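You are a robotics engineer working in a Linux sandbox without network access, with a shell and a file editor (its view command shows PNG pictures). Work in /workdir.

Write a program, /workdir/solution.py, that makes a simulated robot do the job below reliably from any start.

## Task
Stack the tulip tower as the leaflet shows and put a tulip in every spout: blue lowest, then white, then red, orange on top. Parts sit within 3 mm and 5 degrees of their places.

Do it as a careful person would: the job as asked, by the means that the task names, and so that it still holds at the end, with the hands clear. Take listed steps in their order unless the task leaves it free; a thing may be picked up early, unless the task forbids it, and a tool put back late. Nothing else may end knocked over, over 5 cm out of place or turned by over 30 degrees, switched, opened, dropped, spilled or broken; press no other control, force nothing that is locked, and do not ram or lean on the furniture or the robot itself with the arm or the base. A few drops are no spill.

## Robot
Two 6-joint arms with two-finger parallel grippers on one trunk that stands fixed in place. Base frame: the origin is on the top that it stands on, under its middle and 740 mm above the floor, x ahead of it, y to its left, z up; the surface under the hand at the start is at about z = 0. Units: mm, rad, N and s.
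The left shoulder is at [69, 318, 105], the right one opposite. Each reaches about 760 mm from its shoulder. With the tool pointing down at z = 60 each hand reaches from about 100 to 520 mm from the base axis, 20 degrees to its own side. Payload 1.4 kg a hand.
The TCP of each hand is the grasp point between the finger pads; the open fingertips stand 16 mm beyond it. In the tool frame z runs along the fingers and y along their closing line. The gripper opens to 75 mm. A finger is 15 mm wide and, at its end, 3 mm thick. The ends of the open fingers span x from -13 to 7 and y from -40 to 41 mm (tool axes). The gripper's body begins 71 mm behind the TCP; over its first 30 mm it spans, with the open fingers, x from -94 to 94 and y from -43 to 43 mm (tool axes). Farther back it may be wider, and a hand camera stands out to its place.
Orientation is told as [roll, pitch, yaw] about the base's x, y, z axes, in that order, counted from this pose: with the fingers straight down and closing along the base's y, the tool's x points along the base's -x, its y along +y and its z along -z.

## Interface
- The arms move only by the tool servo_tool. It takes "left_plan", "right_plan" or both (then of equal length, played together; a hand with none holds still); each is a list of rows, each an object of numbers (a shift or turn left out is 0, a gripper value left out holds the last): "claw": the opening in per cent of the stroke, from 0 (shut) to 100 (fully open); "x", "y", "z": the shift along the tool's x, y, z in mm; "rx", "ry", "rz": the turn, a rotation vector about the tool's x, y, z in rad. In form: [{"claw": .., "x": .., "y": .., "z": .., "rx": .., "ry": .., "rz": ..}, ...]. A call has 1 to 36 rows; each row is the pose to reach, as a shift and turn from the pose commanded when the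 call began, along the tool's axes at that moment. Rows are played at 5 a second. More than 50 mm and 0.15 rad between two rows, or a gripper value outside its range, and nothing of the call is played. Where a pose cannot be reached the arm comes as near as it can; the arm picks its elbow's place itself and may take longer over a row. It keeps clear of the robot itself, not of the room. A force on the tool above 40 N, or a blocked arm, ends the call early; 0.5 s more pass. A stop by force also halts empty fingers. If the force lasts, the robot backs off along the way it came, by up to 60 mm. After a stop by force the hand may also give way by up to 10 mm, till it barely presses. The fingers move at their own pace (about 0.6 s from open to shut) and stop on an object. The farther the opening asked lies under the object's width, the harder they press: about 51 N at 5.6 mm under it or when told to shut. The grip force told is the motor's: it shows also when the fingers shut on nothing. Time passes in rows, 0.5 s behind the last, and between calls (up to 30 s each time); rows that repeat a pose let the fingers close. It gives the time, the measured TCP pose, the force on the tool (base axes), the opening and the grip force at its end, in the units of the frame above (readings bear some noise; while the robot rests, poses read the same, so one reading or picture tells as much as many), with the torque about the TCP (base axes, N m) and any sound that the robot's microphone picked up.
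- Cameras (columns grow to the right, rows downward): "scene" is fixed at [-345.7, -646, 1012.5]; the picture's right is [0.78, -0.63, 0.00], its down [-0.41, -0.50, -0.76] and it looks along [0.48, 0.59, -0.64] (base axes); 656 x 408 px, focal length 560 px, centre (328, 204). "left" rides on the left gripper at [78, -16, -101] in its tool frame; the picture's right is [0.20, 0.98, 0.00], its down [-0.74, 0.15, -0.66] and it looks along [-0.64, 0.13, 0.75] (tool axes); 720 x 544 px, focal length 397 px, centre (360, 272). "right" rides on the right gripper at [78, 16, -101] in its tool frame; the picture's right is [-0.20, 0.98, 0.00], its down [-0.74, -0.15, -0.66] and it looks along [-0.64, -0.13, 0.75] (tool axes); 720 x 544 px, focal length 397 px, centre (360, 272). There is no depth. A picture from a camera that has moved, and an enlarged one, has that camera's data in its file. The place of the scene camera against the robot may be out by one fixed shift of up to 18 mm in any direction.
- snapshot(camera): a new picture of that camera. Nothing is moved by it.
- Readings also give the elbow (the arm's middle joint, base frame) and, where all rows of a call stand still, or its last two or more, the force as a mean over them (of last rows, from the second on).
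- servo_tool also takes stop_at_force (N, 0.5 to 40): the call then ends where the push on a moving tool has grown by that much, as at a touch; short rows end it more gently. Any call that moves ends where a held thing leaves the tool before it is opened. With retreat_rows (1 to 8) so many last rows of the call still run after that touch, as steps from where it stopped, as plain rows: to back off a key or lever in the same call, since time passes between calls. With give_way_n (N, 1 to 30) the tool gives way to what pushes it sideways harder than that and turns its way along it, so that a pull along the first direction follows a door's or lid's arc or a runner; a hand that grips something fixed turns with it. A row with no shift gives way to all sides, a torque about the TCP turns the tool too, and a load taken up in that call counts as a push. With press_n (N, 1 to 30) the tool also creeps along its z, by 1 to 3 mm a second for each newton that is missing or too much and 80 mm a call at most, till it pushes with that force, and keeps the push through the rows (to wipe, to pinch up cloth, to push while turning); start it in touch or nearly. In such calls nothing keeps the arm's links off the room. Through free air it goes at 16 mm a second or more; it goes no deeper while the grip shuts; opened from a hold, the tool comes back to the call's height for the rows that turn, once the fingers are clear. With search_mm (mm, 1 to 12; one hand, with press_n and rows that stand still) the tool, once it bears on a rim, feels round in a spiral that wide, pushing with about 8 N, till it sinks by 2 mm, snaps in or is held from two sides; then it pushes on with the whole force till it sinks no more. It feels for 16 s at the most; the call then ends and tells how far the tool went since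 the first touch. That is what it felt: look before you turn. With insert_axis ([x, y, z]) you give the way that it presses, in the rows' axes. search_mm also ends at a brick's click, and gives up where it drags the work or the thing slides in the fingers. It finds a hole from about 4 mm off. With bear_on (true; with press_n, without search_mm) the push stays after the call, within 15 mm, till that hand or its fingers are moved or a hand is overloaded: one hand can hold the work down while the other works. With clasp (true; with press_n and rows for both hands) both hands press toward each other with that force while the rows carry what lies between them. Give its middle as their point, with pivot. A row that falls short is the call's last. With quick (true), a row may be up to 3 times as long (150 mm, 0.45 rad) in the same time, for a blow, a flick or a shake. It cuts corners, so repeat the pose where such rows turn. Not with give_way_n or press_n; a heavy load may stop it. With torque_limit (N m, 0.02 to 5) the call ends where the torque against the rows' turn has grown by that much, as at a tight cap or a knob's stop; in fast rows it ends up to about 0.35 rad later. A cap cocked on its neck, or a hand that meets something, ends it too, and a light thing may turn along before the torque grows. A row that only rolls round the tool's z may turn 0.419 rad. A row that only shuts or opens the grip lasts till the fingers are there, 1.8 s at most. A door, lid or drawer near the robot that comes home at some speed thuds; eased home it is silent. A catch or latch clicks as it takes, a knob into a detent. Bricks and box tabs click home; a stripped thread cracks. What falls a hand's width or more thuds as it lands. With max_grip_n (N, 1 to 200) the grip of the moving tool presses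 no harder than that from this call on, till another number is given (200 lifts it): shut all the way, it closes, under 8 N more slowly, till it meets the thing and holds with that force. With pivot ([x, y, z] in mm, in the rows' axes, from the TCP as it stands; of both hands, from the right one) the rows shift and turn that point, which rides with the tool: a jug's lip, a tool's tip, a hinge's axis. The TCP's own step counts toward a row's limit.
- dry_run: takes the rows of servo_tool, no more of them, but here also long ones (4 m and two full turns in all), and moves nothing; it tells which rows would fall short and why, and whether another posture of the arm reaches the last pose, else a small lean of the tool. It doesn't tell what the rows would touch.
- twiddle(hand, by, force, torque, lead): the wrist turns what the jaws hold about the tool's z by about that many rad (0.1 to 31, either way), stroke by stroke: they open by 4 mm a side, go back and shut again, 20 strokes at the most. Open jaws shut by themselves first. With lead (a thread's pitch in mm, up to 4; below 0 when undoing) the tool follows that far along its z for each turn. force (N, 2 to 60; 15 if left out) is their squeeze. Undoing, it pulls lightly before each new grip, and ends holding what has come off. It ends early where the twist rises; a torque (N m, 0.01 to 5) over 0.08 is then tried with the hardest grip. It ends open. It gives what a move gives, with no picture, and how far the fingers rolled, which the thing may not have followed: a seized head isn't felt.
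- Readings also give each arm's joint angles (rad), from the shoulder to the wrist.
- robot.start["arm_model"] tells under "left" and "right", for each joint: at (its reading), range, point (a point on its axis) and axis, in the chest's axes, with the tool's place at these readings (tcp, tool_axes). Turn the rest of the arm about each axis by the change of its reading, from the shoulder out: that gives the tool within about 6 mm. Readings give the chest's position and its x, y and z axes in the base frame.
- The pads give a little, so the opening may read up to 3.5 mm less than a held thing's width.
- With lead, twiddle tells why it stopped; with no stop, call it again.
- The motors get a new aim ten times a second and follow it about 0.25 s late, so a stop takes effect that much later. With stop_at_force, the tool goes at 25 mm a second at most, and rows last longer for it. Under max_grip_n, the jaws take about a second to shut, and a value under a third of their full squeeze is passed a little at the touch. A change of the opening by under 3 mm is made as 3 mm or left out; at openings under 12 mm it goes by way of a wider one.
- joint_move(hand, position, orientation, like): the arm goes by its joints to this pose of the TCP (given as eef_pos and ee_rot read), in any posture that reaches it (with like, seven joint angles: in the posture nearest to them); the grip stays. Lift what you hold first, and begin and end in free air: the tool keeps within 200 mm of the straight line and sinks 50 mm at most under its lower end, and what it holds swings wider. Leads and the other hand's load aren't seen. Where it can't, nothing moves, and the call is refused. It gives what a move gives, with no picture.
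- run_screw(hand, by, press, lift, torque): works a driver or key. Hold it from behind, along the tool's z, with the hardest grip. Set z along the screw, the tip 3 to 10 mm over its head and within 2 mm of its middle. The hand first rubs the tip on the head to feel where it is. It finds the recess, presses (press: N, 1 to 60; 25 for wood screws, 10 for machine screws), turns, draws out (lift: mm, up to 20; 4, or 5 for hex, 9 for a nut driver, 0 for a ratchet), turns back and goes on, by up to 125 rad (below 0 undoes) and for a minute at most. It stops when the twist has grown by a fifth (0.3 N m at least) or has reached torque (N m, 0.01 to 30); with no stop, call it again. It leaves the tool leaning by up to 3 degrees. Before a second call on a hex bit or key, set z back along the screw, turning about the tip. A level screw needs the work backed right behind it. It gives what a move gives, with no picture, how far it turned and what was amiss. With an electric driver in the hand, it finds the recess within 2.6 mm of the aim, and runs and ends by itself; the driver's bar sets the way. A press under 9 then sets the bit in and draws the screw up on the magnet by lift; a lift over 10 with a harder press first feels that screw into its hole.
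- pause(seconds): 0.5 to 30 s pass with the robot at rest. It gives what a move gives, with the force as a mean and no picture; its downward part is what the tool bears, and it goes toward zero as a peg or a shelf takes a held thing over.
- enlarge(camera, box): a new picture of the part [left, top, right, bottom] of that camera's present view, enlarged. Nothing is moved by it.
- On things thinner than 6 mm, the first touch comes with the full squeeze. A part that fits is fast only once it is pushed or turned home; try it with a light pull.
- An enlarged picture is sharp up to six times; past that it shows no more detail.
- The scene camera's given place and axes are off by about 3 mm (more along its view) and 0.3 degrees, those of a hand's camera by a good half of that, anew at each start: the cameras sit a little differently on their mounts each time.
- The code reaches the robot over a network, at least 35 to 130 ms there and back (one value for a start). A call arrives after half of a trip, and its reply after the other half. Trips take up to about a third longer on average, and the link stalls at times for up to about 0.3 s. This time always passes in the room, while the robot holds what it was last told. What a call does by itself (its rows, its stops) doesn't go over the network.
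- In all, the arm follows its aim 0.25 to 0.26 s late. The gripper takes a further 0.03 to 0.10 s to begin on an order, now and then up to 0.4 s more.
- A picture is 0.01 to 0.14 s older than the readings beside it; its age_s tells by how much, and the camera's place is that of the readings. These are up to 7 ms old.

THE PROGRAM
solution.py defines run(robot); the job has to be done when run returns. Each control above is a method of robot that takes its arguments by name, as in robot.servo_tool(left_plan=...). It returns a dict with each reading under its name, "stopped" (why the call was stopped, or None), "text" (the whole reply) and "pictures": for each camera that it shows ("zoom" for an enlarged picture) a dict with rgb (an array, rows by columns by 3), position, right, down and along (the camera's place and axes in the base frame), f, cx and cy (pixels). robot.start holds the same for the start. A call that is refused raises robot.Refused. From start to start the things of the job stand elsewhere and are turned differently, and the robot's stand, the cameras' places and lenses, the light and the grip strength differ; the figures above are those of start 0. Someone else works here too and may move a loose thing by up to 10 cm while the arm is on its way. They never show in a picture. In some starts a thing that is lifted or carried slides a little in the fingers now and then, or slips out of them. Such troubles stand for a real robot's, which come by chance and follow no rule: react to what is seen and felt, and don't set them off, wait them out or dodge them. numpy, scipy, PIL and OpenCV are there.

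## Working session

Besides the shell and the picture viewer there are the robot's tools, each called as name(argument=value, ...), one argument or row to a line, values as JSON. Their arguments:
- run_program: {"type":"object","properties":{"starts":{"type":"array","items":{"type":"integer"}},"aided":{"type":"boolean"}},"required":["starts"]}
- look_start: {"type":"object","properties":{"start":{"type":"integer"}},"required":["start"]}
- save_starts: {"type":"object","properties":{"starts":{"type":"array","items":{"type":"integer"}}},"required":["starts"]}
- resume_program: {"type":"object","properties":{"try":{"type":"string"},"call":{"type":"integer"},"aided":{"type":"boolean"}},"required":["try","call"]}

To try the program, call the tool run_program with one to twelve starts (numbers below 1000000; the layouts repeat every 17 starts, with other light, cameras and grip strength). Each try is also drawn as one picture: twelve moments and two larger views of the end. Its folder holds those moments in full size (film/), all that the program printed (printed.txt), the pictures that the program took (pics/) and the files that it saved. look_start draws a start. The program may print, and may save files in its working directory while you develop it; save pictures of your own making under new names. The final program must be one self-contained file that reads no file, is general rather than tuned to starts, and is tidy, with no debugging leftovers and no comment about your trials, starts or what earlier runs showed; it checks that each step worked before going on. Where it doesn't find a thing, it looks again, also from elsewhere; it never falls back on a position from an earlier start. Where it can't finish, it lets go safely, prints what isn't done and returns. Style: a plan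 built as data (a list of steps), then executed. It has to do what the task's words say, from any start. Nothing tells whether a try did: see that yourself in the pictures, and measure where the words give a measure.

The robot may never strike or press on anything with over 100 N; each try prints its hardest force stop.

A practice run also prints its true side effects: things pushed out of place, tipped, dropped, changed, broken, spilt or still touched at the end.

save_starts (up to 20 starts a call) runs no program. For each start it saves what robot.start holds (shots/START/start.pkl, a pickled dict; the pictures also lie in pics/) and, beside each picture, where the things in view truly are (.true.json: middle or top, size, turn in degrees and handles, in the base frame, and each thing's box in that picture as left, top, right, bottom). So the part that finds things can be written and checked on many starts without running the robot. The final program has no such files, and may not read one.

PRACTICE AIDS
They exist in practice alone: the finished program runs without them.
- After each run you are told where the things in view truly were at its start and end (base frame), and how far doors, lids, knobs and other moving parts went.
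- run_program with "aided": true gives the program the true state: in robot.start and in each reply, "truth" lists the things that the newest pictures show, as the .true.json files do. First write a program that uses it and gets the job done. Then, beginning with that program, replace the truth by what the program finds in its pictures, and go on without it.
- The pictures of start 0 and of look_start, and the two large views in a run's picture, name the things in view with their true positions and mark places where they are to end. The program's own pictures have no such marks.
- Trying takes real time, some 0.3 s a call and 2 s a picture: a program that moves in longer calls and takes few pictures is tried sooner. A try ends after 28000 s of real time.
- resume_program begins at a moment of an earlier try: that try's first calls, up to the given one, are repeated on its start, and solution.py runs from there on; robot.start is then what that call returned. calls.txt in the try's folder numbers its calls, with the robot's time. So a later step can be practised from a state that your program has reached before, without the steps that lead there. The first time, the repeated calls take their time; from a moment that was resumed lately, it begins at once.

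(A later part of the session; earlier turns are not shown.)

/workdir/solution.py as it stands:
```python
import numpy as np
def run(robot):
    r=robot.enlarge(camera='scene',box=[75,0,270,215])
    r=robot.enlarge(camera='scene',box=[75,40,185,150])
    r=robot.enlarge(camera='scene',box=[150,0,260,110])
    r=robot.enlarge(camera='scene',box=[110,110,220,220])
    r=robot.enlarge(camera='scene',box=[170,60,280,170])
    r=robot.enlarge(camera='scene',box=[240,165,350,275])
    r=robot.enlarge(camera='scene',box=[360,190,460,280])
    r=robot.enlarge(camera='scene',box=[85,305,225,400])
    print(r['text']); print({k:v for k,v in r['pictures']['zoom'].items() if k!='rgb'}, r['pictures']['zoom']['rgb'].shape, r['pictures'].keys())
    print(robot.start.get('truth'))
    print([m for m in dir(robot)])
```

```bash
cd /workdir; ls -R runs/003_start1 | head -60; head -c 2500 runs/003_start1/printed.txt; cat runs/003_start1/calls.txt
```

```text
runs/003_start1:
calls.txt
film
film.png
pics
printed.txt
solution.py

runs/003_start1/film:
00_0s.png
01_0s.png
02_0s.png
03_0s.png
04_0s.png
05_0s.png
06_1s.png
07_1s.png
08_1s.png
09_1s.png
10_1s.png
11_1s.png

runs/003_start1/pics:
000_left.json
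000_left.png
000_right.json
000_right.png
000_scene.json
000_scene.png
001_zoom.json
001_zoom.png
002_zoom.json
002_zoom.png
003_zoom.json
003_zoom.png
004_zoom.json
004_zoom.png
005_zoom.json
005_zoom.png
006_zoom.json
006_zoom.png
007_zoom.json
007_zoom.png
008_zoom.json
008_zoom.png
4.29 times; it has an f, cx and cy of its own
{'position': array([-15.1, 473.1, 911.4]), 'right': array([-0.8781, -0.4784,  0.    ]), 'down': array([-0.3816,  0.7004, -0.6032]), 'along': array([ 0.2886, -0.5297, -0.7976]), 'f': 2257.2, 'cx': 1071.0, 'cy': -433.8, 'age_s': 0.047} (408, 656, 3) dict_keys(['zoom'])
[{'name': 'large tower tier', 'centre': [121.0, -124.0, 29.0], 'size': [104.0, 104.0, 58.0], 'yaw': -125.0, 'tilt': 0, 'foot_top_z': [0.0, 58.0]}, {'name': 'medium tower tier', 'centre': [445.0, 128.0, 29.0], 'size': [96.0, 96.0, 58.0], 'yaw': -6.0, 'tilt': 0, 'foot_top_z': [0.0, 58.0]}, {'name': 'small tower tier', 'centre': [199.0, 64.0, 29.0], 'size': [88.0, 88.0, 58.0], 'yaw': -160.0, 'tilt': 0, 'foot_top_z': [0.0, 58.0]}, {'name': 'tower spire', 'centre': [474.0, -99.0, 35.0], 'size': [33.0, 33.0, 70.0], 'yaw': 150.0, 'tilt': 0, 'foot_top_z': [0.0, 70.0]}, {'name': 'blue wooden tulip', 'centre': [325.0, 295.0, 66.0], 'size': [25.0, 24.0, 115.0], 'yaw': -61.0, 'tilt': 2, 'foot_top_z': [8.0, 124.0]}, {'name': 'blue wooden tulip', 'centre': [264.0, -393.0, 66.0], 'size': [25.0, 24.0, 115.0], 'yaw': -118.0, 'tilt': 2, 'foot_top_z': [8.0, 124.0]}, {'name': 'blue wooden tulip', 'centre': [428.0, 300.0, 66.0], 'size': [25.0, 24.0, 115.0], 'yaw': -61.0, 'tilt': 2, 'foot_top_z': [8.0, 124.0]}, {'name': 'blue wooden tulip', 'centre': [202.0, -413.0, 66.0], 'size': [25.0, 24.0, 115.0], 'yaw': -118.0, 'tilt': 2, 'foot_top_z': [8.0, 124.0]}, {'name': 'white wooden tulip', 'centre': [387.0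, 278.0, 66.0], 'size': [25.0, 24.0, 115.0], 'yaw': -61.0, 'tilt': 2, 'foot_top_z': [8.0, 124.0]}, {'name': 'white wooden tulip', 'centre': [182.0, -351.0, 66.0], 'size': [25.0, 24.0, 115.0], 'yaw': -118.0, 'tilt': 2, 'foot_top_z': [8.0, 124.0]}, {'name': 'white wooden tulip', 'centre': [445.0, 363.0, 66.0], 'size': [25.0, 24.0, 115.0], 'yaw': -61.0, 'tilt': 2, 'foot_top_z': [8.0, 124.0]}, {'name': 'white wooden tulip', 'centre': [283.0, -455.0, 66.0], 'size': [25.0, 24.0, 115.0], 'yaw': -118.0, 'tilt': 2, 'foot_top_z': [8.0, 124.0]}, {'name': 'red wooden tulip', 'centre': [405.0, 340.0, 66.0], 'size': [25.0, 24.0, 115.0], 'yaw': -61.0, 'tilt': 2, 'foot_top_z': [8.0, 124.0]}, {'name': 'red wooden tulip', 'centre': [157.0, -389.0, 66.0], 'size': [25.0, 24.0, 115.0], 'yaw': -118.0, 'tilt': 2, 'foot_top_z': [8.0, 124.0]}, {'name': 'red wooden tulip', 'centre': [468.0, 323.0, 66.0], 'size': [25.0, 24.0, 115.0], 'yaw': -61.0, 'tilt': 2, 'foot_top_z': [8.0, 124.0]}, {'name': 're1 0.1 s enlarge
2 0.2 s enlarge
3 0.3 s enlarge
4 0.5 s enlarge
5 0.6 s enlarge
6 0.7 s enlarge
7 0.8 s enlarge
8 1.0 s enlarge
```

View /workdir/runs/003_start1/pics/001_zoom.png

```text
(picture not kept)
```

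```bash
cd /workdir; cat > mont.py <<'E'
import sys
from PIL import Image
def mont(files,out,cols=2,scale=1.0):
    ims=[Image.open(f).convert('RGB') for f in files]
    ims=[i.resize((int(i.width*scale),int(i.height*scale)),Image.LANCZOS) for i in ims]
    w=max(i.width for i in ims);h=max(i.height for i in ims)
    rows=(len(ims)+cols-1)//cols
    W=Image.new('RGB',(w*cols,h*rows))
    for k,i in enumerate(ims): W.paste(i,((k%cols)*w,(k//cols)*h))
    W.save(out)
if __name__=='__main__':
    mont(sys.argv[4:],sys.argv[1],int(sys.argv[2]),float(sys.argv[3]))
E
python3 mont.py /tmp/a.png 2 1.2 runs/003_start1/pics/00[2-5]_zoom.png; python3 mont.py /tmp/b.png 2 1.2 runs/003_start1/pics/00[6-8]_zoom.png
```

```text
(no output)
```

View /tmp/a.png

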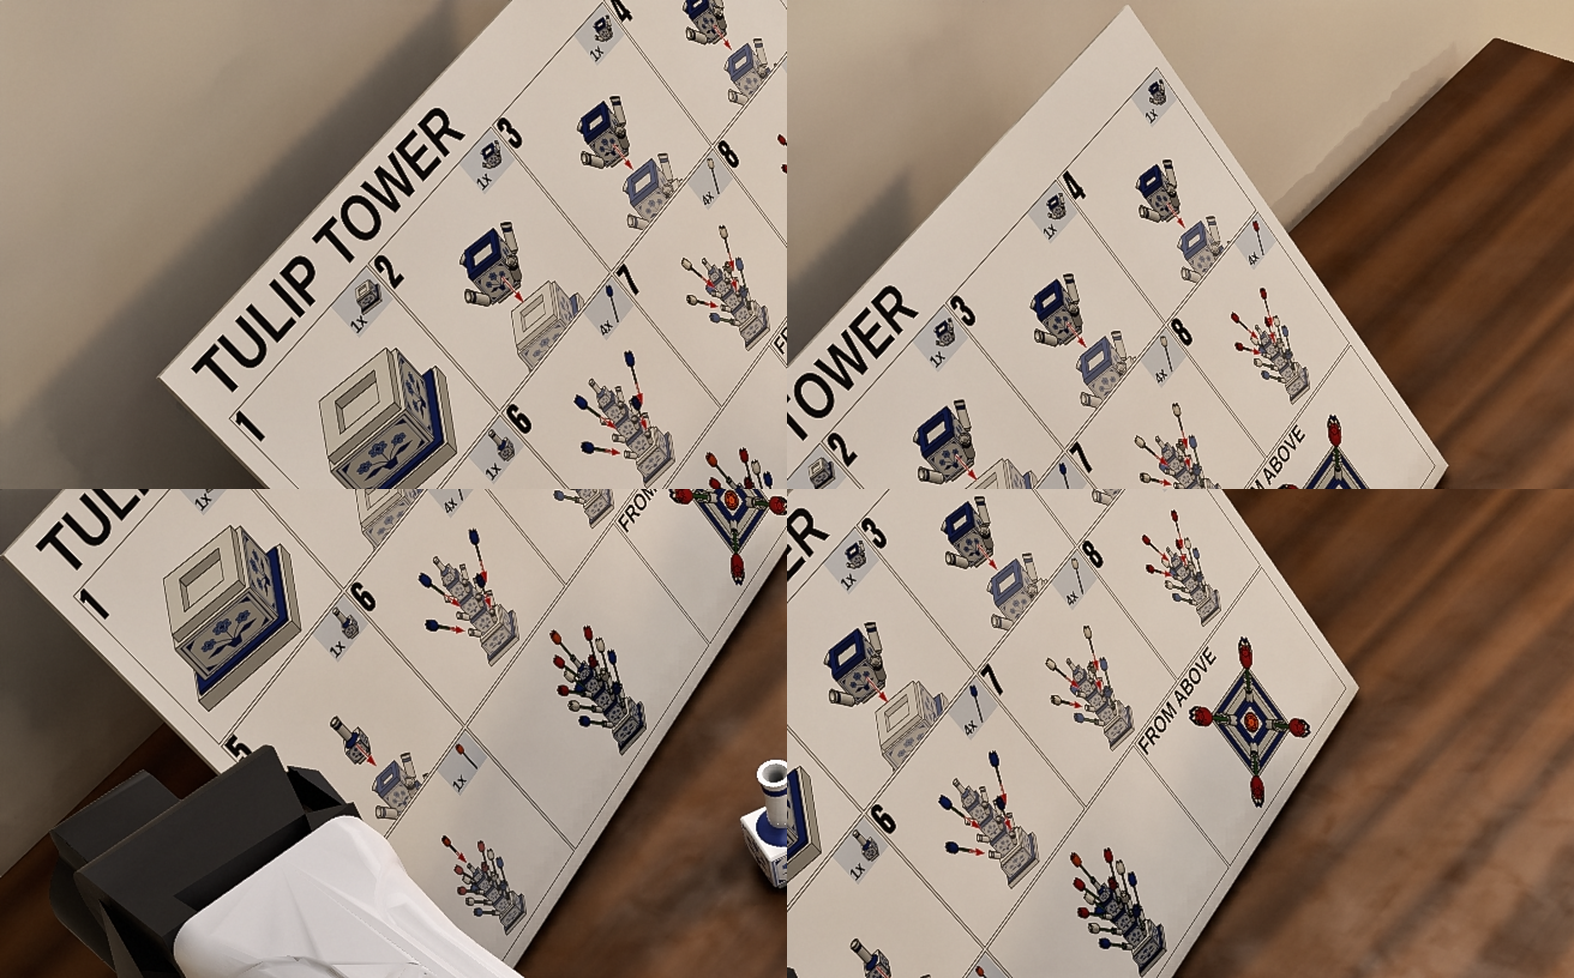

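View /tmp/b.png

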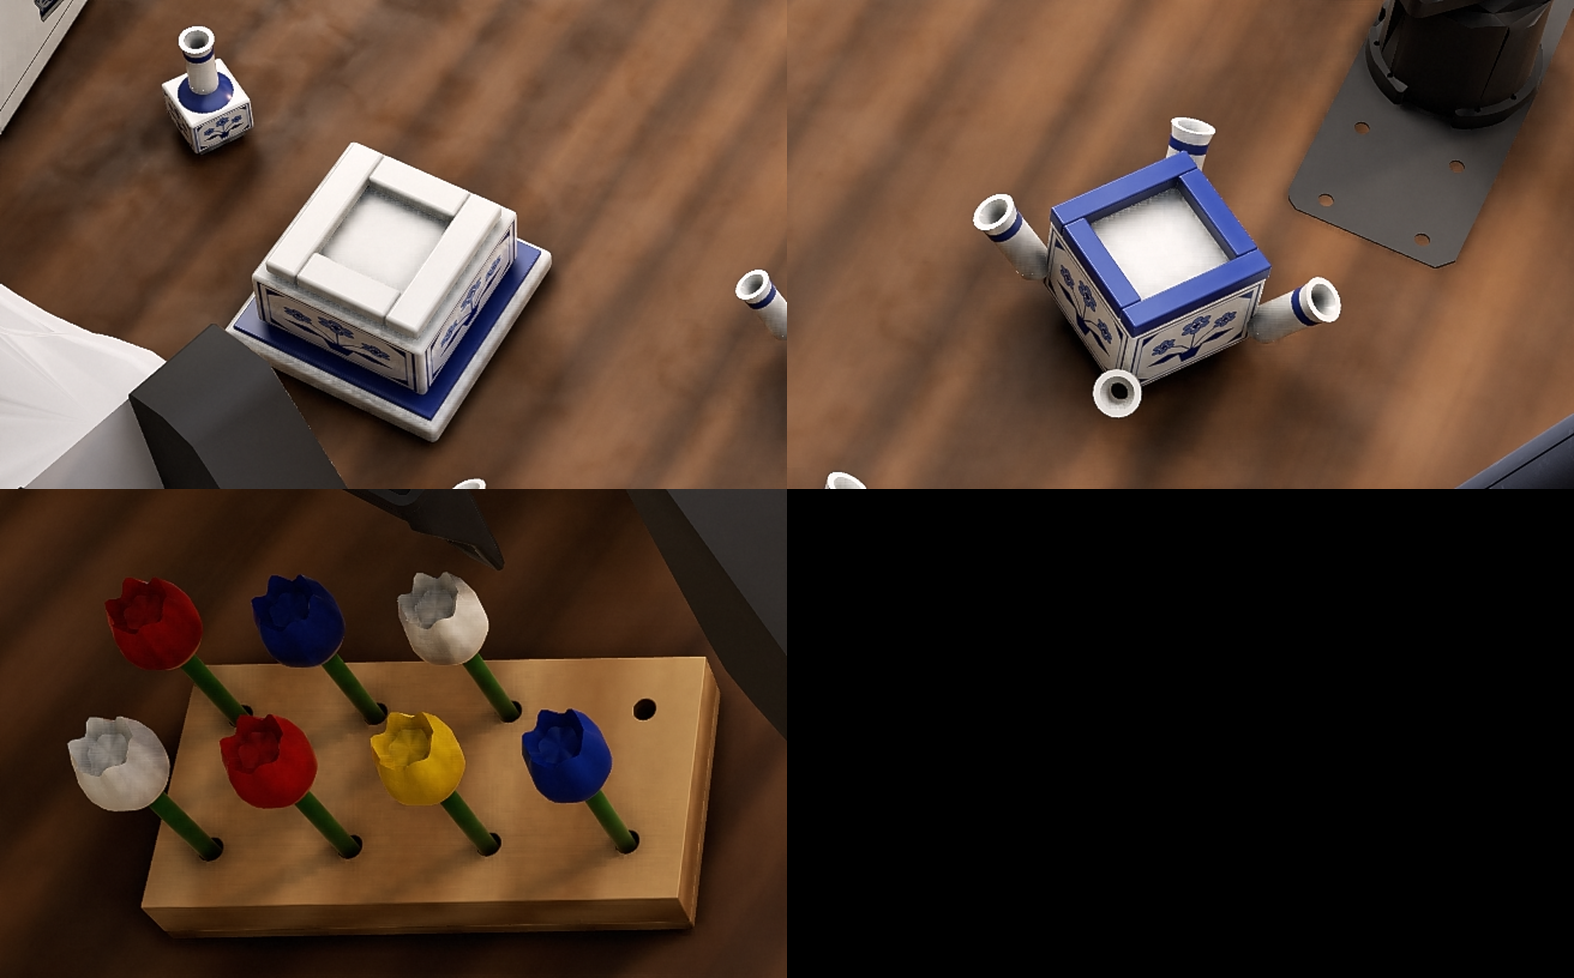

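save_starts(
  starts=[21,22,27,28,30,33,24,41,17,18],
)

```text
start 21: the simulator could not run this start; take another
shots/22: start.pkl, pics/000_scene.true.json, pics/000_right.true.json, pics/000_left.true.json
shots/27: start.pkl, pics/000_scene.true.json, pics/000_right.true.json, pics/000_left.true.json
shots/28: start.pkl, pics/000_scene.true.json, pics/000_right.true.json, pics/000_left.true.json
start 30: the simulator could not run this start; take another
start 33: the simulator could not run this start; take another
shots/24: start.pkl, pics/000_scene.true.json, pics/000_right.true.json, pics/000_left.true.json
shots/41: start.pkl, pics/000_scene.true.json, pics/000_right.true.json, pics/000_left.true.json
shots/17: start.pkl, pics/000_scene.true.json, pics/000_right.true.json, pics/000_left.true.json
shots/18: start.pkl, pics/000_scene.true.json, pics/000_right.true.json, pics/000_left.true.json
```

```bash
cd /workdir; python3 -c "
import pickle,numpy as np
from scipy.spatial.transform import Rotation as Ro
np.set_printoptions(precision=2,suppress=True,linewidth=200)
def fk(m,q):
    R=np.eye(3);t=np.zeros(3);pts=[];ax=[]
    for i in range(7):
        a=np.array(m['axis'][i]);p=np.array(m['point'][i])
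        pts.append(R@p+t);ax.append(R@a)
        if np.linalg.norm(a)<.5: continue
        Ri=Ro.from_rotvec(a/np.linalg.norm(a)*(q[i]-m['at'][i])).as_matrix()
        t=t+R@(p-Ri@p);R=R@Ri
    return np.array(pts),np.array(ax),R@np.array(m['tcp'])+t,R@np.array(m['tool_axes']).T
for s in [0,1,9]:
    d=pickle.load(open(f'shots/{s}/start.pkl','rb'))
    for h in ['left','right']:
        P,A,t,R=fk(d['arm_model'][h],[0,0,0,np.pi/2,0,np.pi/2,0])
        print(s,h);print(np.c_[P,A]);print(t,R.ravel())
"
```

```text
0 left
[[ 60.   300.   -40.9    0.     0.    -1.  ]
 [ 79.99 299.96   0.    -0.     1.     0.  ]
 [ 79.99 299.96   0.     0.     0.     0.  ]
 [ 80.05 299.98 264.02  -0.     1.    -0.  ]
 [324.99 299.98 324.03  -0.     1.    -0.  ]
 [398.99 299.97 363.56   0.     0.     1.  ]
 [434.29 299.99 324.01  -1.    -0.     0.  ]]
[565.28 300.02 279.98] [-0. -0.  1.  0.  1.  0. -1.  0. -0.]
0 right
[[  60.   -300.    -40.9     0.      0.      1.  ]
 [  80.   -299.98    0.     -0.      1.      0.  ]
 [  80.   -299.98    0.      0.      0.      0.  ]
 [  80.04 -299.93  264.01   -0.      1.     -0.  ]
 [ 325.   -299.91  324.07   -0.      1.     -0.  ]
 [ 399.02 -299.96  363.56   -0.     -0.     -1.  ]
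 [ 434.32 -299.93  324.06    1.     -0.     -0.  ]]
[ 565.35 -300.02  280.  ] [-0. -0.  1.  0.  1. -0. -1.  0. -0.]
1 left
[[ 60.   300.   -40.9    0.     0.    -1.  ]
 [ 80.04 299.95  -0.    -0.     1.     0.  ]
 [ 80.04 299.95  -0.     0.     0.     0.  ]
 [ 79.93 299.93 264.04  -0.     1.     0.  ]
 [324.91 300.   324.01  -0.     1.    -0.  ]
 [398.87 299.99 363.57  -0.    -0.     1.  ]
 [434.22 300.06 324.03  -1.    -0.    -0.  ]]
[565.19 300.05 280.09] [ 0. -0.  1.  0.  1.  0. -1.  0.  0.]
1 right
[[  60.   -300.    -40.9     0.      0.      1.  ]
 [  79.96 -299.95    0.     -0.      1.      0.  ]
 [  79.96 -299.95    0.      0.      0.      0.  ]
 [  80.01 -300.01  264.01   -0.      1.     -0.  ]
 [ 324.99 -300.    324.09   -0.      1.      0.  ]
 [ 399.05 -300.02  363.56   -0.     -0.     -1.  ]
 [ 434.33 -300.    324.12    1.      0.     -0.  ]]
[ 565.3  -300.    280.12] [-0. -0.  1.  0.  1.  0. -1. -0. -0.]
9 left
[[ 60.   300.   -40.9    0.     0.    -1.  ]
 [ 80.02 299.98   0.     0.     1.     0.  ]
 [ 80.02 299.98   0.     0.     0.     0.  ]
 [ 80.05 299.97 264.05   0.     1.     0.  ]
 [325.   299.95 324.04   0.     1.    -0.  ]
 [399.01 299.99 363.54   0.     0.     1.  ]
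 [434.32 299.98 324.06  -1.    -0.     0.  ]]
[565.26 299.98 280.04] [-0. -0.  1. -0.  1.  0. -1. -0. -0.]
9 right
[[  60.   -300.    -40.9     0.      0.      1.  ]
 [  80.   -300.      0.     -0.      1.      0.  ]
 [  80.   -300.      0.      0.      0.      0.  ]
 [  79.99 -300.01  264.07   -0.      1.      0.  ]
 [ 325.   -299.92  324.04   -0.      1.      0.  ]
 [ 398.97 -300.    363.54    0.     -0.     -1.  ]
 [ 434.31 -300.02  324.1     1.      0.      0.  ]]
[ 565.35 -299.98  280.11] [ 0. -0.  1. -0.  1.  0. -1. -0.  0.]
```

save_starts(
  starts=[38,47,50,55,64,67,72,81,84],
)

```text
shots/38: start.pkl, pics/000_scene.true.json, pics/000_right.true.json, pics/000_left.true.json
shots/47: start.pkl, pics/000_scene.true.json, pics/000_right.true.json, pics/000_left.true.json
start 50: the simulator could not run this start; take another
shots/55: start.pkl, pics/000_scene.true.json, pics/000_right.true.json, pics/000_left.true.json
start 64: the simulator could not run this start; take another
shots/67: start.pkl, pics/000_scene.true.json, pics/000_right.true.json, pics/000_left.true.json
start 72: the simulator could not run this start; take another
start 81: the simulator could not run this start; take another
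shots/84: start.pkl, pics/000_scene.true.json, pics/000_right.true.json, pics/000_left.true.json
```

```bash
cd /workdir; python3 -c "
import json,pickle,glob
for s in [17,18,22,24,41,27,28,38,55,47,67,84]:
    d=pickle.load(open(f'shots/{s}/start.pkl','rb'))
    print('==',s,s%17,d['left_eef_pos'],d['right_eef_pos'],d['pictures']['scene']['position'],d['pictures']['scene']['f'])
    seen={}
    for c in ['scene','left','right']:
        for t in json.load(open(f'shots/{s}/pics/000_{c}.true.json'))['things']:
            seen[(t['name'],tuple(t['centre']))]=t
    for k,t in seen.items():
        if 'tulip' not in t['name']: print('  ',t['name'],t['centre'],t['yaw'],t['size'],t['tilt'])
    print('   tulips',[(t['name'][0],int(t['centre'][0]),int(t['centre'][1])) for t in seen.values() if 'tulip' in t['name']])
"; python3 mont.py /tmp/a.png 3 0.9 shots/{17,18,22,24,41,27,28,38,55,47,67,84}/pics/000_scene.png
```

```text
== 17 0 [189.1, 626.3, 116.5] [397.9, -294.2, 121.9] [  20.1  216.7 1113.7] 452.2
   large tower tier [140.0, 34.0, 29.0] -172.0 [104.0, 104.0, 58.0] 0
   medium tower tier [432.0, 218.0, 29.0] -9.0 [96.0, 96.0, 58.0] 0
   small tower tier [513.0, 347.0, 29.0] -11.0 [88.0, 88.0, 58.0] 0
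   tower spire [331.0, 260.0, 35.0] 34.0 [33.0, 33.0, 70.0] 0
   tulips [('b', 198, 406), ('b', 273, -85), ('b', 301, 412), ('b', 238, -140), ('w', 261, 389), ('w', 183, -105), ('w', 318, 475), ('w', 328, -119), ('r', 278, 452), ('r', 189, -151), ('r', 341, 435), ('r', 228, -95)]
== 18 1 [387.7, 220.4, 129.2] [234.1, -502.8, 120.7] [-300.4  697.  1072.6] 560.5
   large tower tier [121.0, -124.0, 29.0] -125.0 [104.0, 104.0, 58.0] 0
   medium tower tier [445.0, 128.0, 29.0] -6.0 [96.0, 96.0, 58.0] 0
   small tower tier [199.0, 64.0, 29.0] -160.0 [88.0, 88.0, 58.0] 0
   tower spire [474.0, -99.0, 35.0] 150.0 [33.0, 33.0, 70.0] 0
   tulips [('b', 325, 295), ('b', 264, -393), ('b', 428, 300), ('b', 202, -413), ('w', 387, 278), ('w', 182, -351), ('w', 445, 363), ('w', 283, -455), ('r', 405, 340), ('r', 157, -389), ('r', 468, 323), ('r', 223, -372)]
== 22 5 [193.4, 528.2, 114.8] [398.3, -296.0, 122.3] [-223.9 -312.8  810.2] 541.9
   large tower tier [315.0, -26.0, 29.0] -138.0 [104.0, 104.0, 58.0] 0
   medium tower tier [476.0, 486.0, 29.0] -156.0 [96.0, 96.0, 58.0] 0
   small tower tier [464.0, 295.0, 29.0] -167.0 [88.0, 88.0, 58.0] 0
   tower spire [219.0, 138.0, 35.0] 41.0 [33.0, 33.0, 70.0] 0
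   tulips [('b', 176, 444), ('b', 414, -163), ('b', 277, 424), ('b', 377, -216), ('w', 232, 412), ('w', 323, -179), ('w', 303, 479), ('w', 467, -200), ('r', 265, 468), ('r', 327, -225), ('r', 321, 436), ('r', 369, -171)]
== 24 7 [397.5, 293.9, 114.6] [397.2, -295.1, 122.2] [-310.3  717.4  843. ] 488.4
   large tower tier [193.0, 143.0, 29.0] -20.0 [104.0, 104.0, 58.0] 0
   medium tower tier [229.0, 457.0, 29.0] 39.0 [96.0, 96.0, 58.0] 0
   small tower tier [114.0, 457.0, 31.0] -137.0 [88.0, 88.0, 58.0] 47
   tower spire [122.0, -141.0, 35.0] -133.0 [33.0, 33.0, 70.0] 0
   tulips [('b', 129, 626), ('b', 306, 10), ('b', 214, 569), ('b', 259, -35), ('w', 169, 575), ('w', 214, 12), ('w', 266, 609), ('w', 351, -36), ('r', 220, 615), ('r', 208, -34), ('r', 260, 563), ('r', 260, 11)]
== 41 7 [397.3, 294.4, 114.0] [397.5, -295.2, 122.0] [ -46.   -87.4 1107.3] 337.8
   large tower tier [193.0, 143.0, 29.0] -20.0 [104.0, 104.0, 58.0] 0
   medium tower tier [229.0, 457.0, 29.0] 39.0 [96.0, 96.0, 58.0] 0
   small tower tier [114.0, 457.0, 31.0] -137.0 [88.0, 88.0, 58.0] 47
   tower spire [122.0, -141.0, 35.0] -133.0 [33.0, 33.0, 70.0] 0
   tulips [('b', 129, 626), ('b', 306, 10), ('b', 214, 569), ('b', 259, -35), ('w', 169, 575), ('w', 214, 12), ('w', 266, 609), ('w', 351, -36), ('r', 220, 615), ('r', 208, -34), ('r', 260, 563), ('r', 260, 11)]
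== 27 10 [402.3, 296.4, 125.7] [221.9, -509.7, 124.5] [-339.3  639.5 1032.5] 560.5
   large tower tier [267.0, -217.0, 29.0] -83.0 [104.0, 104.0, 58.0] 0
   medium tower tier [449.0, 87.0, 29.0] -66.0 [96.0, 96.0, 58.0] 0
   small tower tier [170.0, 71.0, 29.0] -4.0 [88.0, 88.0, 58.0] 0
   tower spire [369.0, -200.0, 35.0] -29.0 [33.0, 33.0, 70.0] 0
   tulips [('b', 371, 284), ('b', 412, -383), ('b', 473, 290), ('b', 373, -434), ('w', 434, 267), ('w', 321, -395), ('w', 490, 353), ('w', 464, -421), ('r', 452, 325), ('r', 322, -441), ('r', 513, 313), ('r', 366, -385)]
== 28 11 [398.1, 293.6, 118.7] [397.6, -294.3, 125.3] [-77.1  14.1 621.7] 331.5
   large tower tier [183.0, -41.0, 29.0] -93.0 [104.0, 104.0, 58.0] 0
   medium tower tier [339.0, 197.0, 29.0] 2.0 [96.0, 96.0, 58.0] 0
   small tower tier [163.0, 119.0, 29.0] -69.0 [88.0, 88.0, 58.0] 0
   tower spire [457.0, -58.0, 35.0] 78.0 [33.0, 33.0, 70.0] 0
   tulips [('b', 323, 407), ('b', 457, -225), ('b', 419, 369), ('b', 389, -238), ('w', 373, 365), ('w', 378, -178), ('w', 461, 419), ('w', 473, -288), ('r', 415, 415), ('r', 350, -215), ('r', 418, -202), ('o', 492, -246)]
== 38 4 [187.1, 628.3, 110.5] [398.1, -295.4, 122.2] [-183.1 -413.8  737.9] 540.0
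   large tower tier [335.0, 100.0, 29.0] 0.0 [104.0, 104.0, 58.0] 0
   medium tower tier [479.0, 275.0, 29.0] 149.0 [96.0, 96.0, 58.0] 0
   small tower tier [222.0, 417.0, 29.0] -164.0 [88.0, 88.0, 58.0] 0
   tower spire [479.0, 90.0, 35.0] -101.0 [33.0, 33.0, 70.0] 0
   tulips [('b', 244, 576), ('b', 309, -42), ('b', 339, 535), ('b', 247, -61), ('w', 293, 532), ('w', 227, 1), ('w', 382, 583), ('w', 328, -104), ('r', 336, 581), ('r', 202, -37), ('r', 384, 537), ('r', 268, -20)]
== 55 4 [184.0, 624.7, 119.6] [397.9, -295.4, 121.9] [ -25.5 -489.6 1241.4] 560.5
   large tower tier [335.0, 100.0, 29.0] 0.0 [104.0, 104.0, 58.0] 0
   medium tower tier [479.0, 275.0, 29.0] 149.0 [96.0, 96.0, 58.0] 0
   small tower tier [222.0, 417.0, 29.0] -164.0 [88.0, 88.0, 58.0] 0
   tower spire [479.0, 90.0, 35.0] -101.0 [33.0, 33.0, 70.0] 0
   tulips [('b', 244, 576), ('b', 309, -42), ('b', 339, 535), ('b', 247, -61), ('w', 293, 532), ('w', 227, 1), ('w', 382, 583), ('w', 328, -104), ('r', 336, 581), ('r', 202, -37), ('r', 384, 537), ('r', 268, -20)]
== 47 13 [193.8, 620.7, 109.2] [397.5, -295.1, 122.2] [-9.000e-01 -3.681e+02  9.392e+02] 416.5
   large tower tier [252.0, 33.0, 29.0] -9.0 [104.0, 104.0, 58.0] 0
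   medium tower tier [372.0, 356.0, 29.0] -46.0 [96.0, 96.0, 58.0] 0
   small tower tier [190.0, 384.0, 29.0] -168.0 [88.0, 88.0, 58.0] 0
   tower spire [176.0, -80.0, 35.0] -92.0 [33.0, 33.0, 70.0] 0
   tulips [('b', 284, 544), ('b', 338, -77), ('b', 380, 508), ('b', 306, -134), ('w', 334, 503), ('w', 249, -102), ('w', 421, 559), ('w', 395, -110), ('r', 375, 554), ('r', 257, -147), ('r', 426, 513), ('r', 294, -90)]
== 67 16 [190.6, 623.6, 109.3] [398.1, -295.3, 122.1] [ -77. -373.  925.] 546.2
   large tower tier [193.0, 206.0, 29.0] 67.0 [104.0, 104.0, 58.0] 0
   medium tower tier [477.0, 352.0, 29.0] -115.0 [96.0, 96.0, 58.0] 0
   small tower tier [529.0, 605.0, 29.0] 114.0 [88.0, 88.0, 58.0] 0
   tower spire [298.0, 148.0, 35.0] 158.0 [33.0, 33.0, 70.0] 0
   tulips [('b', 225, 440), ('b', 329, -53), ('b', 327, 429), ('b', 266, -69), ('w', 284, 413), ('w', 250, -5), ('w', 355, 488), ('w', 344, -116), ('r', 311, 472), ('r', 222, -42), ('r', 370, 445), ('r', 289, -29)]
== 84 16 [188.4, 621.6, 102.3] [398.1, -295.5, 122.0] [ -95.1 -535.2  751.7] 527.7
   large tower tier [193.0, 206.0, 29.0] 67.0 [104.0, 104.0, 58.0] 0
   medium tower tier [477.0, 352.0, 29.0] -115.0 [96.0, 96.0, 58.0] 0
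   small tower tier [529.0, 605.0, 29.0] 114.0 [88.0, 88.0, 58.0] 0
   tower spire [298.0, 148.0, 35.0] 158.0 [33.0, 33.0, 70.0] 0
   tulips [('b', 225, 440), ('b', 329, -53), ('b', 327, 429), ('b', 266, -69), ('w', 284, 413), ('w', 250, -5), ('w', 350, 490), ('r', 311, 472), ('r', 222, -42), ('r', 370, 445), ('r', 289, -29), ('o', 364, -74)]
```

View /tmp/a.png

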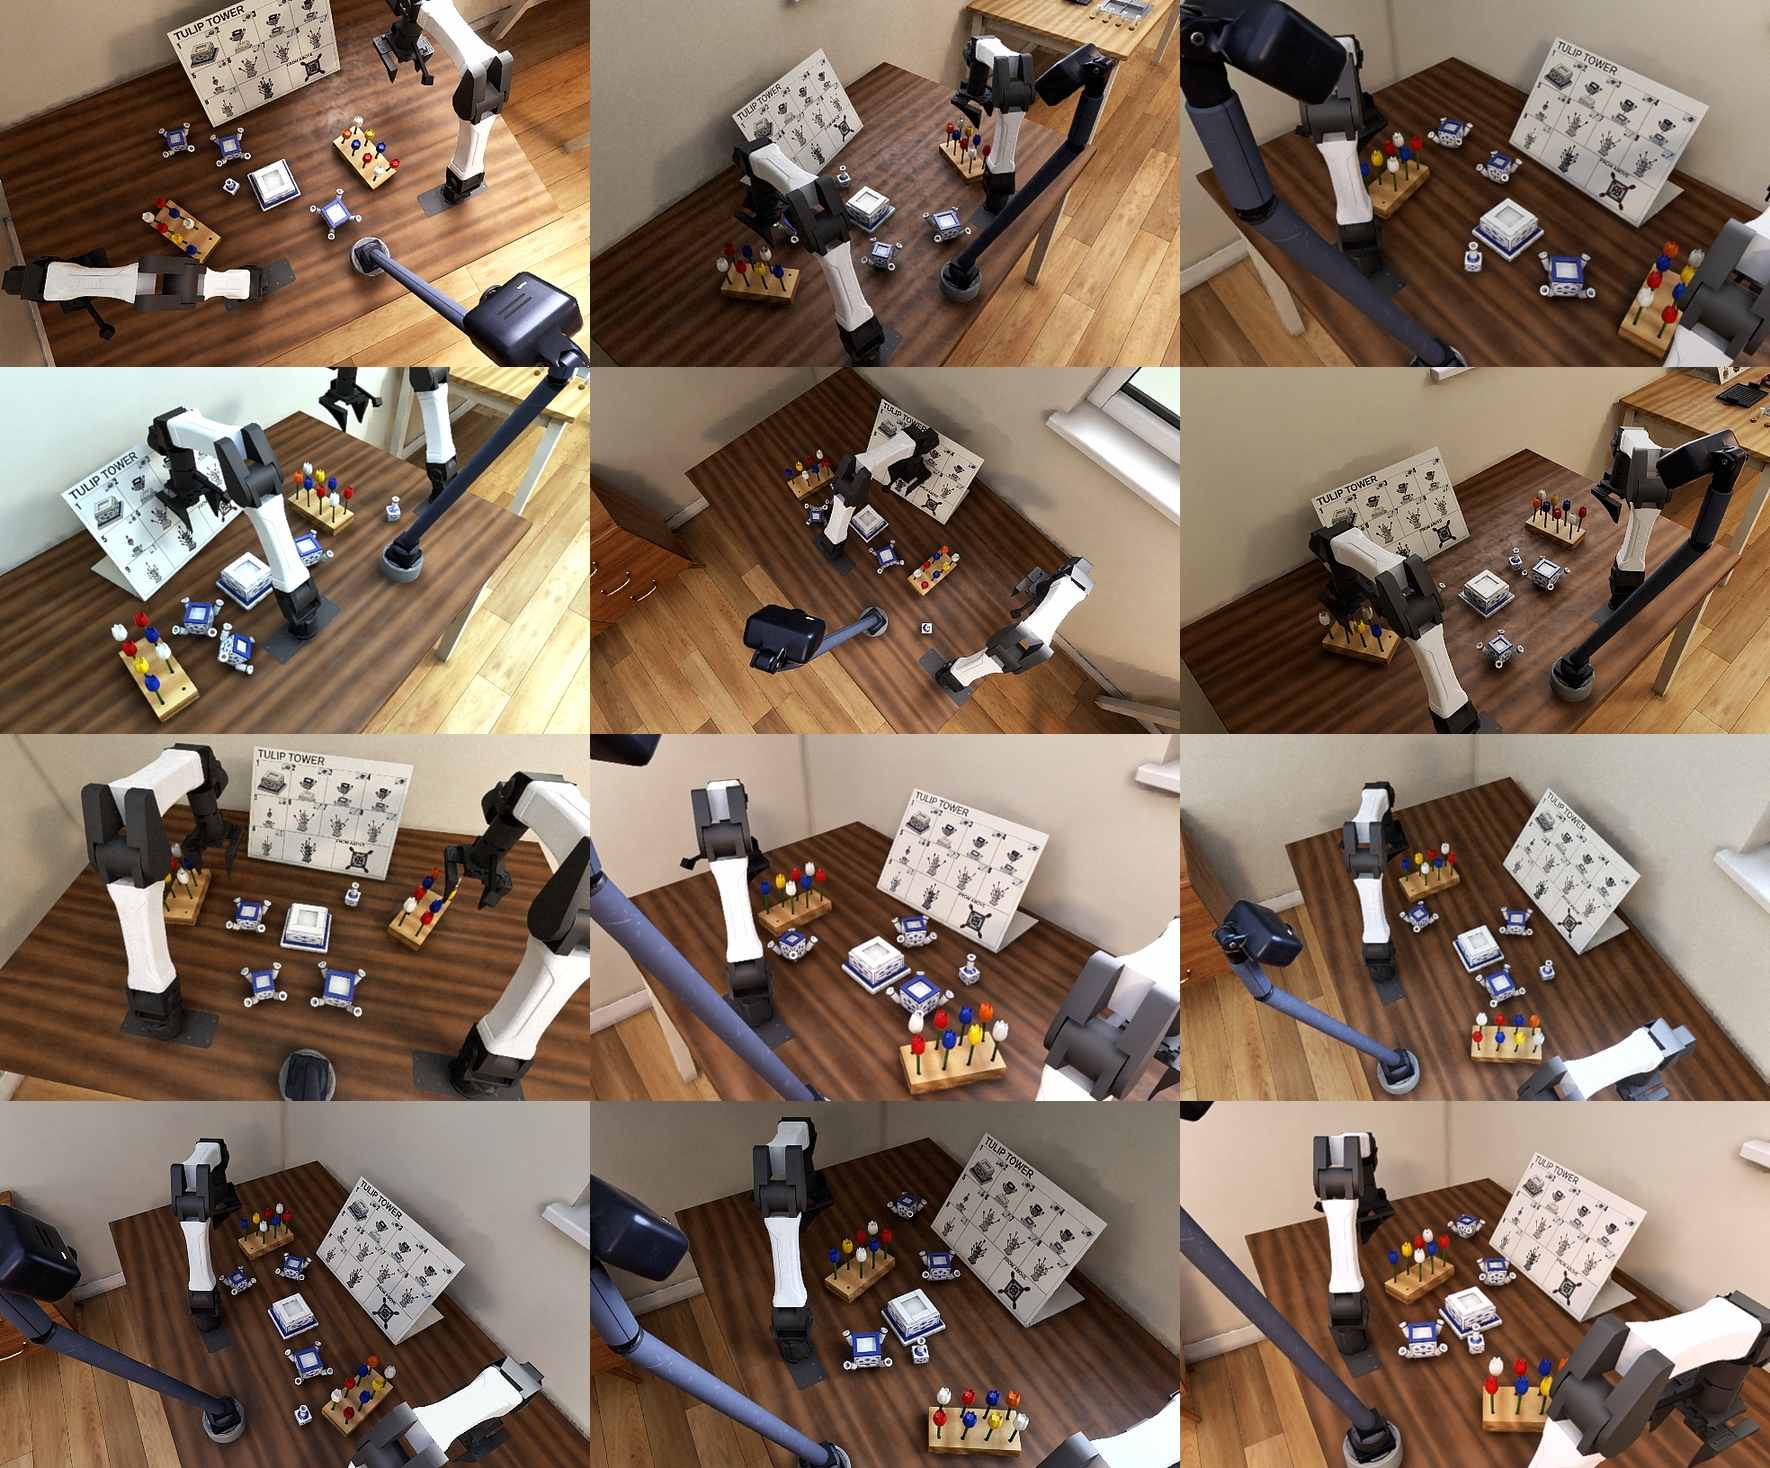

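```bash
mkdir -p /workdir/dev && cd /workdir/dev; cat > kin0.py <<'E'
import numpy as np, pickle, time
from scipy.spatial.transform import Rotation as Ro
np.set_printoptions(precision=3,suppress=True,linewidth=200)
R0=np.diag([-1.,1,-1])
def rpy2R(r): return Ro.from_euler('xyz',r).as_matrix()@R0
def R2rpy(R): return Ro.from_matrix(R@R0).as_euler('xyz')
def rv(v): return Ro.from_rotvec(v).as_matrix()
def T_(R,p):
    T=np.eye(4);T[:3,:3]=R;T[:3,3]=p;return T
def pose(r,h): return T_(rpy2R(r[h+'_ee_rot']),r[h+'_eef_pos'])
SG={'left':1,'right':-1}
def fk(h,q):
    s=SG[h]
    a1=-s*q[0]; R=rv([0,0,a1]); p=np.array([60,300*s,105.])+R@[20,0,0]
    R=R@rv([0,q[1],0]); p=p+R@[0,0,264]
    R=R@rv([0,q[3]-np.pi/2,0]); p=p+R@[245,0,60]
    R=R@rv([0,q[4],0]); p=p+R@[74,0,0]
    R=R@rv([0,0,s*(q[5]-np.pi/2)])@rv([-s*q[6],0,0]); p=p+R@[166.3,0,-44]
    return T_(R@np.array([[0,0,1],[0,1,0],[-1,0,0.]]),p)
LO=np.array([-2.583,-1.536,0,.035,-1.536,.035,-2.059]);HI=np.array([3.019,2.059,0,3.054,1.536,3.107,2.059])
def ik(h,T):
    s=SG[h];R=T[:3,:3];W=T[:3,3]-R@[44,0,166.3]-[60,300*s,105.]
    a1=np.arctan2(W[1],W[0]);Ra=rv([0,0,-a1])@R@np.array([[0,0,1],[0,1,0],[-1,0,0.]]).T
    pit,yaw,rol=Ro.from_matrix(Ra).as_euler('YZX')
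    r=np.hypot(W[0],W[1])-20-74*np.cos(pit);z=W[2]+74*np.sin(pit)
    L2=np.hypot(245,60);d=np.hypot(r,z);c=(d*d-264**2-L2**2)/(2*264*L2)
    if abs(c)>1: return None
    e=np.arccos(c);q2=np.arctan2(r,z)-np.arctan2(L2*np.sin(e),264+L2*np.cos(e))
    q4=e+np.arctan2(60,245)
    q=np.array([-s*a1,q2,0,q4,pit-q2-q4+np.pi/2,np.pi/2+s*yaw,-s*rol])
    if (q<LO).any() or (q>HI).any(): return None
    return q
def toolR(yaw=0,tilt=0,az=None):
    az=yaw if az is None else az
    return rv(np.array([np.sin(az),-np.cos(az),0])*tilt)@rv([0,0,yaw])@R0
def jm(robot,h,T):
    q=ik(h,T)
    if q is None: print('no ik',T[:3,3]);return None
    return robot.joint_move(hand=h,position=[float(x) for x in T[:3,3]],orientation=[float(x) for x in R2rpy(T[:3,:3])],like=[float(x) for x in q])
def err(A,B):
    return (B[:3,3]-A[:3,3]).round(1),np.degrees(Ro.from_matrix(B[:3,:3]@A[:3,:3].T).as_rotvec()).round(2)
E
python3 -c "
from kin0 import *
for s in [0,1,9]:
    d=pickle.load(open(f'../shots/{s}/start.pkl','rb'))
    for h in SG:
        T=pose(d,h);print(err(T,fk(h,d[h+'_joint angles'])),ik(h,T)-d[h+'_joint angles'])
"
cat kin0.py - > ../solution.py <<'E'
def run(robot):
    import os
    print(os.getcwd(), os.listdir('.'))
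    log=[]
    t0=time.time()
    h='left'
    T=T_(toolR(0,0),[200,560,200])
    r=jm(robot,h,T);print(r['text'],r['pictures'].keys(),time.time()-t0);print(err(T,pose(r,h)))
    r=robot.servo_tool(left_plan=[dict(z=-5)]);print(r['text'],r['pictures'].keys(),time.time()-t0);print(err(T,pose(r,h)))
    r=robot.dry_run(left_plan=[dict(z=-5),dict(z=-500)]);print(r['text'],r.keys())
    r=robot.pause(seconds=0.5);print(r['text'],r['pictures'].keys(),time.time()-t0);print(err(T,pose(r,h)))
    r=robot.snapshot(camera='left');print(r['text'],r['pictures'].keys(),r.keys(),time.time()-t0)
    r=robot.enlarge(camera='left',box=[100,100,280,236]);print(r['text'],r['pictures'].keys(),r.keys(),time.time()-t0)
    T=T_(toolR(0,0),[400,-300,220]);r=jm(robot,'right',T)
    for p,yaw,tilt in [([300,150,150],-.6,0),([300,150,110],-.1,0),([300,150,120],-1.8,0),([300,150,120],.9,0),([432,218,110],-.2,0),([432,218,110],1.,0),([331,260,120],-.2,0),([140,34,110],-1.3,0),([140,34,110],-.3,0),([280,430,190],.5,0),([280,430,170],-1.,0),([260,-100,190],-1.1,.3)]:
        T=T_(toolR(yaw,tilt),p)
        try: r=jm(robot,h,T_(toolR(yaw,tilt),[p[0],p[1],200]))
        except robot.Refused as e: print(e)
        r=jm(robot,h,T)
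        if r is None: continue
        r=robot.pause(seconds=.5)
        s=robot.snapshot(camera=h)
        print(p,err(T,pose(r,h)),r[h+'_wrist_force'],r['time_s'],time.time()-t0)
        log.append((T,r,s))
    pickle.dump(log,open('log.pkl','wb'))
E
```

```text
(array([ 0. , -0.3, -0.3]), array([-0.01,  0.06, -0.06])) [-0.001  0.001  0.    -0.002  0.001 -0.001  0.   ]
(array([-0.3, -0.1,  0.3]), array([-0.03, -0.03,  0.  ])) [-0.     0.002  0.    -0.001 -0.    -0.    -0.   ]
(array([0.2, 0.3, 0.3]), array([ 0.05, -0.14,  0.06])) [ 0.     0.001  0.    -0.     0.001 -0.001 -0.001]
(array([0.1, 0.1, 0.2]), array([0.02, 0.02, 0.17])) [-0.001 -0.     0.     0.001 -0.001  0.     0.002]
(array([ 0.3,  0. , -0.1]), array([-0.04, -0.01, -0.11])) [-0.001 -0.001  0.     0.001 -0.001  0.001  0.001]
(array([-0.4,  0.1, -0.4]), array([ 0.03,  0.09, -0.  ])) [ 0.    -0.     0.    -0.002  0.     0.001  0.   ]
```

run_program(
  starts=[0],
)

```text
start 0: the program crashed; ended at 0 s after 0 calls; force stops 0; side effects: none; picture: runs/006_start0/film.png
truly, at the start (base frame, mm): large tower tier middle [140.0, 34.0, 29.0], turned -172.0 degrees; medium tower tier middle [432.0, 218.0, 29.0], turned -9.0 degrees; small tower tier middle [513.0, 347.0, 29.0], turned -11.0 degrees; tower spire middle [331.0, 260.0, 35.0], turned 34.0 degrees; blue wooden tulip middle [198.0, 406.0, 66.0], turned -60.0 degrees; blue wooden tulip middle [273.0, -85.0, 66.0], turned -77.0 degrees; blue wooden tulip middle [301.0, 412.0, 66.0], turned -60.0 degrees; blue wooden tulip middle [238.0, -140.0, 66.0], turned -77.0 degrees; white wooden tulip middle [261.0, 389.0, 66.0], turned -60.0 degrees; white wooden tulip middle [183.0, -105.0, 66.0], turned -77.0 degrees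; white wooden tulip middle [318.0, 475.0, 66.0], turned -60.0 degrees; white wooden tulip middle [328.0, -119.0, 66.0], turned -77.0 degrees; red wooden tulip middle [278.0, 452.0, 66.0], turned -60.0 degrees; red wooden tulip middle [189.0, -151.0, 66.0], turned -77.0 degrees; red wooden tulip middle [341.0, 435.0, 66.0], turned -60.0 degrees; red wooden tulip middle [228.0, -95.0, 66.0], turned -77.0 degrees
truly, at the end (base frame, mm): large tower tier middle [140.0, 34.0, 29.0], turned -172.0 degrees; medium tower tier middle [432.0, 218.0, 29.0], turned -9.0 degrees; small tower tier middle [513.0, 347.0, 29.0], turned -11.0 degrees; tower spire middle [331.0, 260.0, 35.0], turned 34.0 degrees; blue wooden tulip middle [198.0, 406.0, 66.0], turned -60.0 degrees; blue wooden tulip middle [273.0, -85.0, 66.0], turned -77.0 degrees; blue wooden tulip middle [301.0, 412.0, 66.0], turned -60.0 degrees; blue wooden tulip middle [238.0, -140.0, 66.0], turned -77.0 degrees; white wooden tulip middle [261.0, 389.0, 66.0], turned -60.0 degrees; white wooden tulip middle [183.0, -105.0, 66.0], turned -77.0 degrees; white wooden tulip middle [318.0, 475.0, 66.0], turned -60.0 degrees; white wooden tulip middle [328.0, -119.0, 66.0], turned -77.0 degrees; red wooden tulip middle [278.0, 452.0, 66.0], turned -60.0 degrees; red wooden tulip middle [189.0, -151.0, 66.0], turned -77.0 degrees; red wooden tulip middle [341.0, 435.0, 66.0], turned -60.0 degrees; red wooden tulip middle [228.0, -95.0, 66.0], turned -77.0 degrees
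/workdir/runs/006_start0 ['.link', 'solution.py', 'printed.txt', 'pics']
no ik [200. 560. 200.]
Traceback (most recent call last):
  File "solution.py", line 49, in run
    r=jm(robot,h,T);print(r['text'],r['pictures'].keys(),time.time()-t0);print(err(T,pose(r,h)))
                          ~^^^^^^^^
TypeError: 'NoneType' object is not subscriptable
```

```bash
cd /workdir/dev; python3 -c "
from kin0 import *
print('z\\\\r',*['%9d'%r for r in range(100,700,50)])
for z in [30,60,100,150,200,250,300,350,400]:
    row=[]
    for r in range(100,700,50):
        ok=[t for t in range(-40,121,2) if ik('left',T_(toolR(0,np.radians(t)),[60+r,300,z])) is not None]
        row.append('%4d..%3d'%(ok[0],ok[-1]) if ok else '        -')
    print('%3d'%z,*row)
"
```

```text
z\r       100       150       200       250       300       350       400       450       500       550       600       650
 30  -40.. 40  -40.. 50  -40.. 58  -34.. 62  -26.. 68  -18.. 80  -10.. 82   -2.. 86   10.. 90   22.. 94   32..100   44..108
 60  -40.. 44  -40.. 54  -36.. 66  -28.. 68  -22.. 74  -14.. 86   -6.. 88    2.. 90   12.. 94   24.. 98   34..102   46..110
100  -32.. 50  -28.. 60  -24.. 70  -20.. 78  -14.. 82   -8.. 92    0.. 94    6.. 96   16.. 98   28..102   38..106   50..114
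150    2.. 50   -6.. 66   -8.. 78   -6.. 90   -4.. 92    2..100    8..100   14..102   22..104   34..108   44..112   54..118
200   22.. 50   12.. 74    8.. 86    6..102    8..104   12..110   16..108   22..108   30..110   40..114   50..118   60..120
250   38.. 50   26.. 74   22.. 96   18..114   18..118   20..118   24..116   30..116   38..116   48..120   56..120   66..120
300   48.. 50   38.. 74   34..108   30..120   30..120   30..120   34..120   40..120   48..120   56..120   64..120   74..120
350         -   50.. 74   44..120   40..120   40..120   42..120   44..120   50..120   56..120   64..120   72..120   82..120
400         -   58.. 74   54..120   52..120   50..120   52..120   56..120   60..120   66..120   74..120   82..120   92..120
```

```bash
cd /workdir/dev; cat kin0.py - > ../solution.py <<'E'
def run(robot):
    log=[]
    t0=time.time()
    h='left'
    T=T_(toolR(.8,.6),[230,560,230])
    r=jm(robot,h,T);print(r['text'],r['pictures'].keys(),time.time()-t0);print(err(T,pose(r,h)))
    r=robot.servo_tool(left_plan=[dict(z=-5)]);print(r['text'][-300:],r['pictures'].keys(),time.time()-t0);print(err(T,pose(r,h)))
    r=robot.dry_run(left_plan=[dict(z=-5),dict(z=-500)]);print(r['text'],r.keys())
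    r=robot.pause(seconds=0.5);print(r['pictures'].keys(),time.time()-t0);print(err(T,pose(r,h)))
    r=robot.snapshot(camera='left');print(r['text'],r['pictures'].keys(),r.keys(),time.time()-t0)
    r=robot.enlarge(camera='left',box=[100,100,280,236]);print(r['text'],r['pictures'].keys(),r.keys(),time.time()-t0)
    T=T_(toolR(0,.6),[400,-300,220]);r=jm(robot,'right',T)
    for p,yaw,tilt in [([350,130,130],-.6,.2),([330,150,110],-.1,0),([300,110,120],-1.6,0.1),([330,190,120],.7,0.1),([470,218,110],-.2,0.1),([460,248,110],.8,0.1),([361,260,120],-.2,0),([150,4,110],-1.3,0),([170,24,110],-.3,0),([320,460,190],.5,0.3),([300,390,180],-1.,0.4),([280,-130,190],-1.1,.5)]:
        T=T_(toolR(yaw,tilt),p)
        try: r=jm(robot,h,T_(toolR(yaw,.7),[p[0],p[1],240]))
        except robot.Refused as e: print(e)
        r=jm(robot,h,T)
        if r is None: continue
        r=robot.pause(seconds=.5)
        s=robot.snapshot(camera=h)
        print(p,err(T,pose(r,h)),r[h+'_wrist_force'],r['time_s'],time.time()-t0)
        log.append((T,r,s))
        try: r=jm(robot,h,T_(toolR(yaw,.7),[p[0],p[1],240]))
        except robot.Refused as e: print(e)
    pickle.dump(log,open('log.pkl','wb'))
E
```

```text
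(no output)
```

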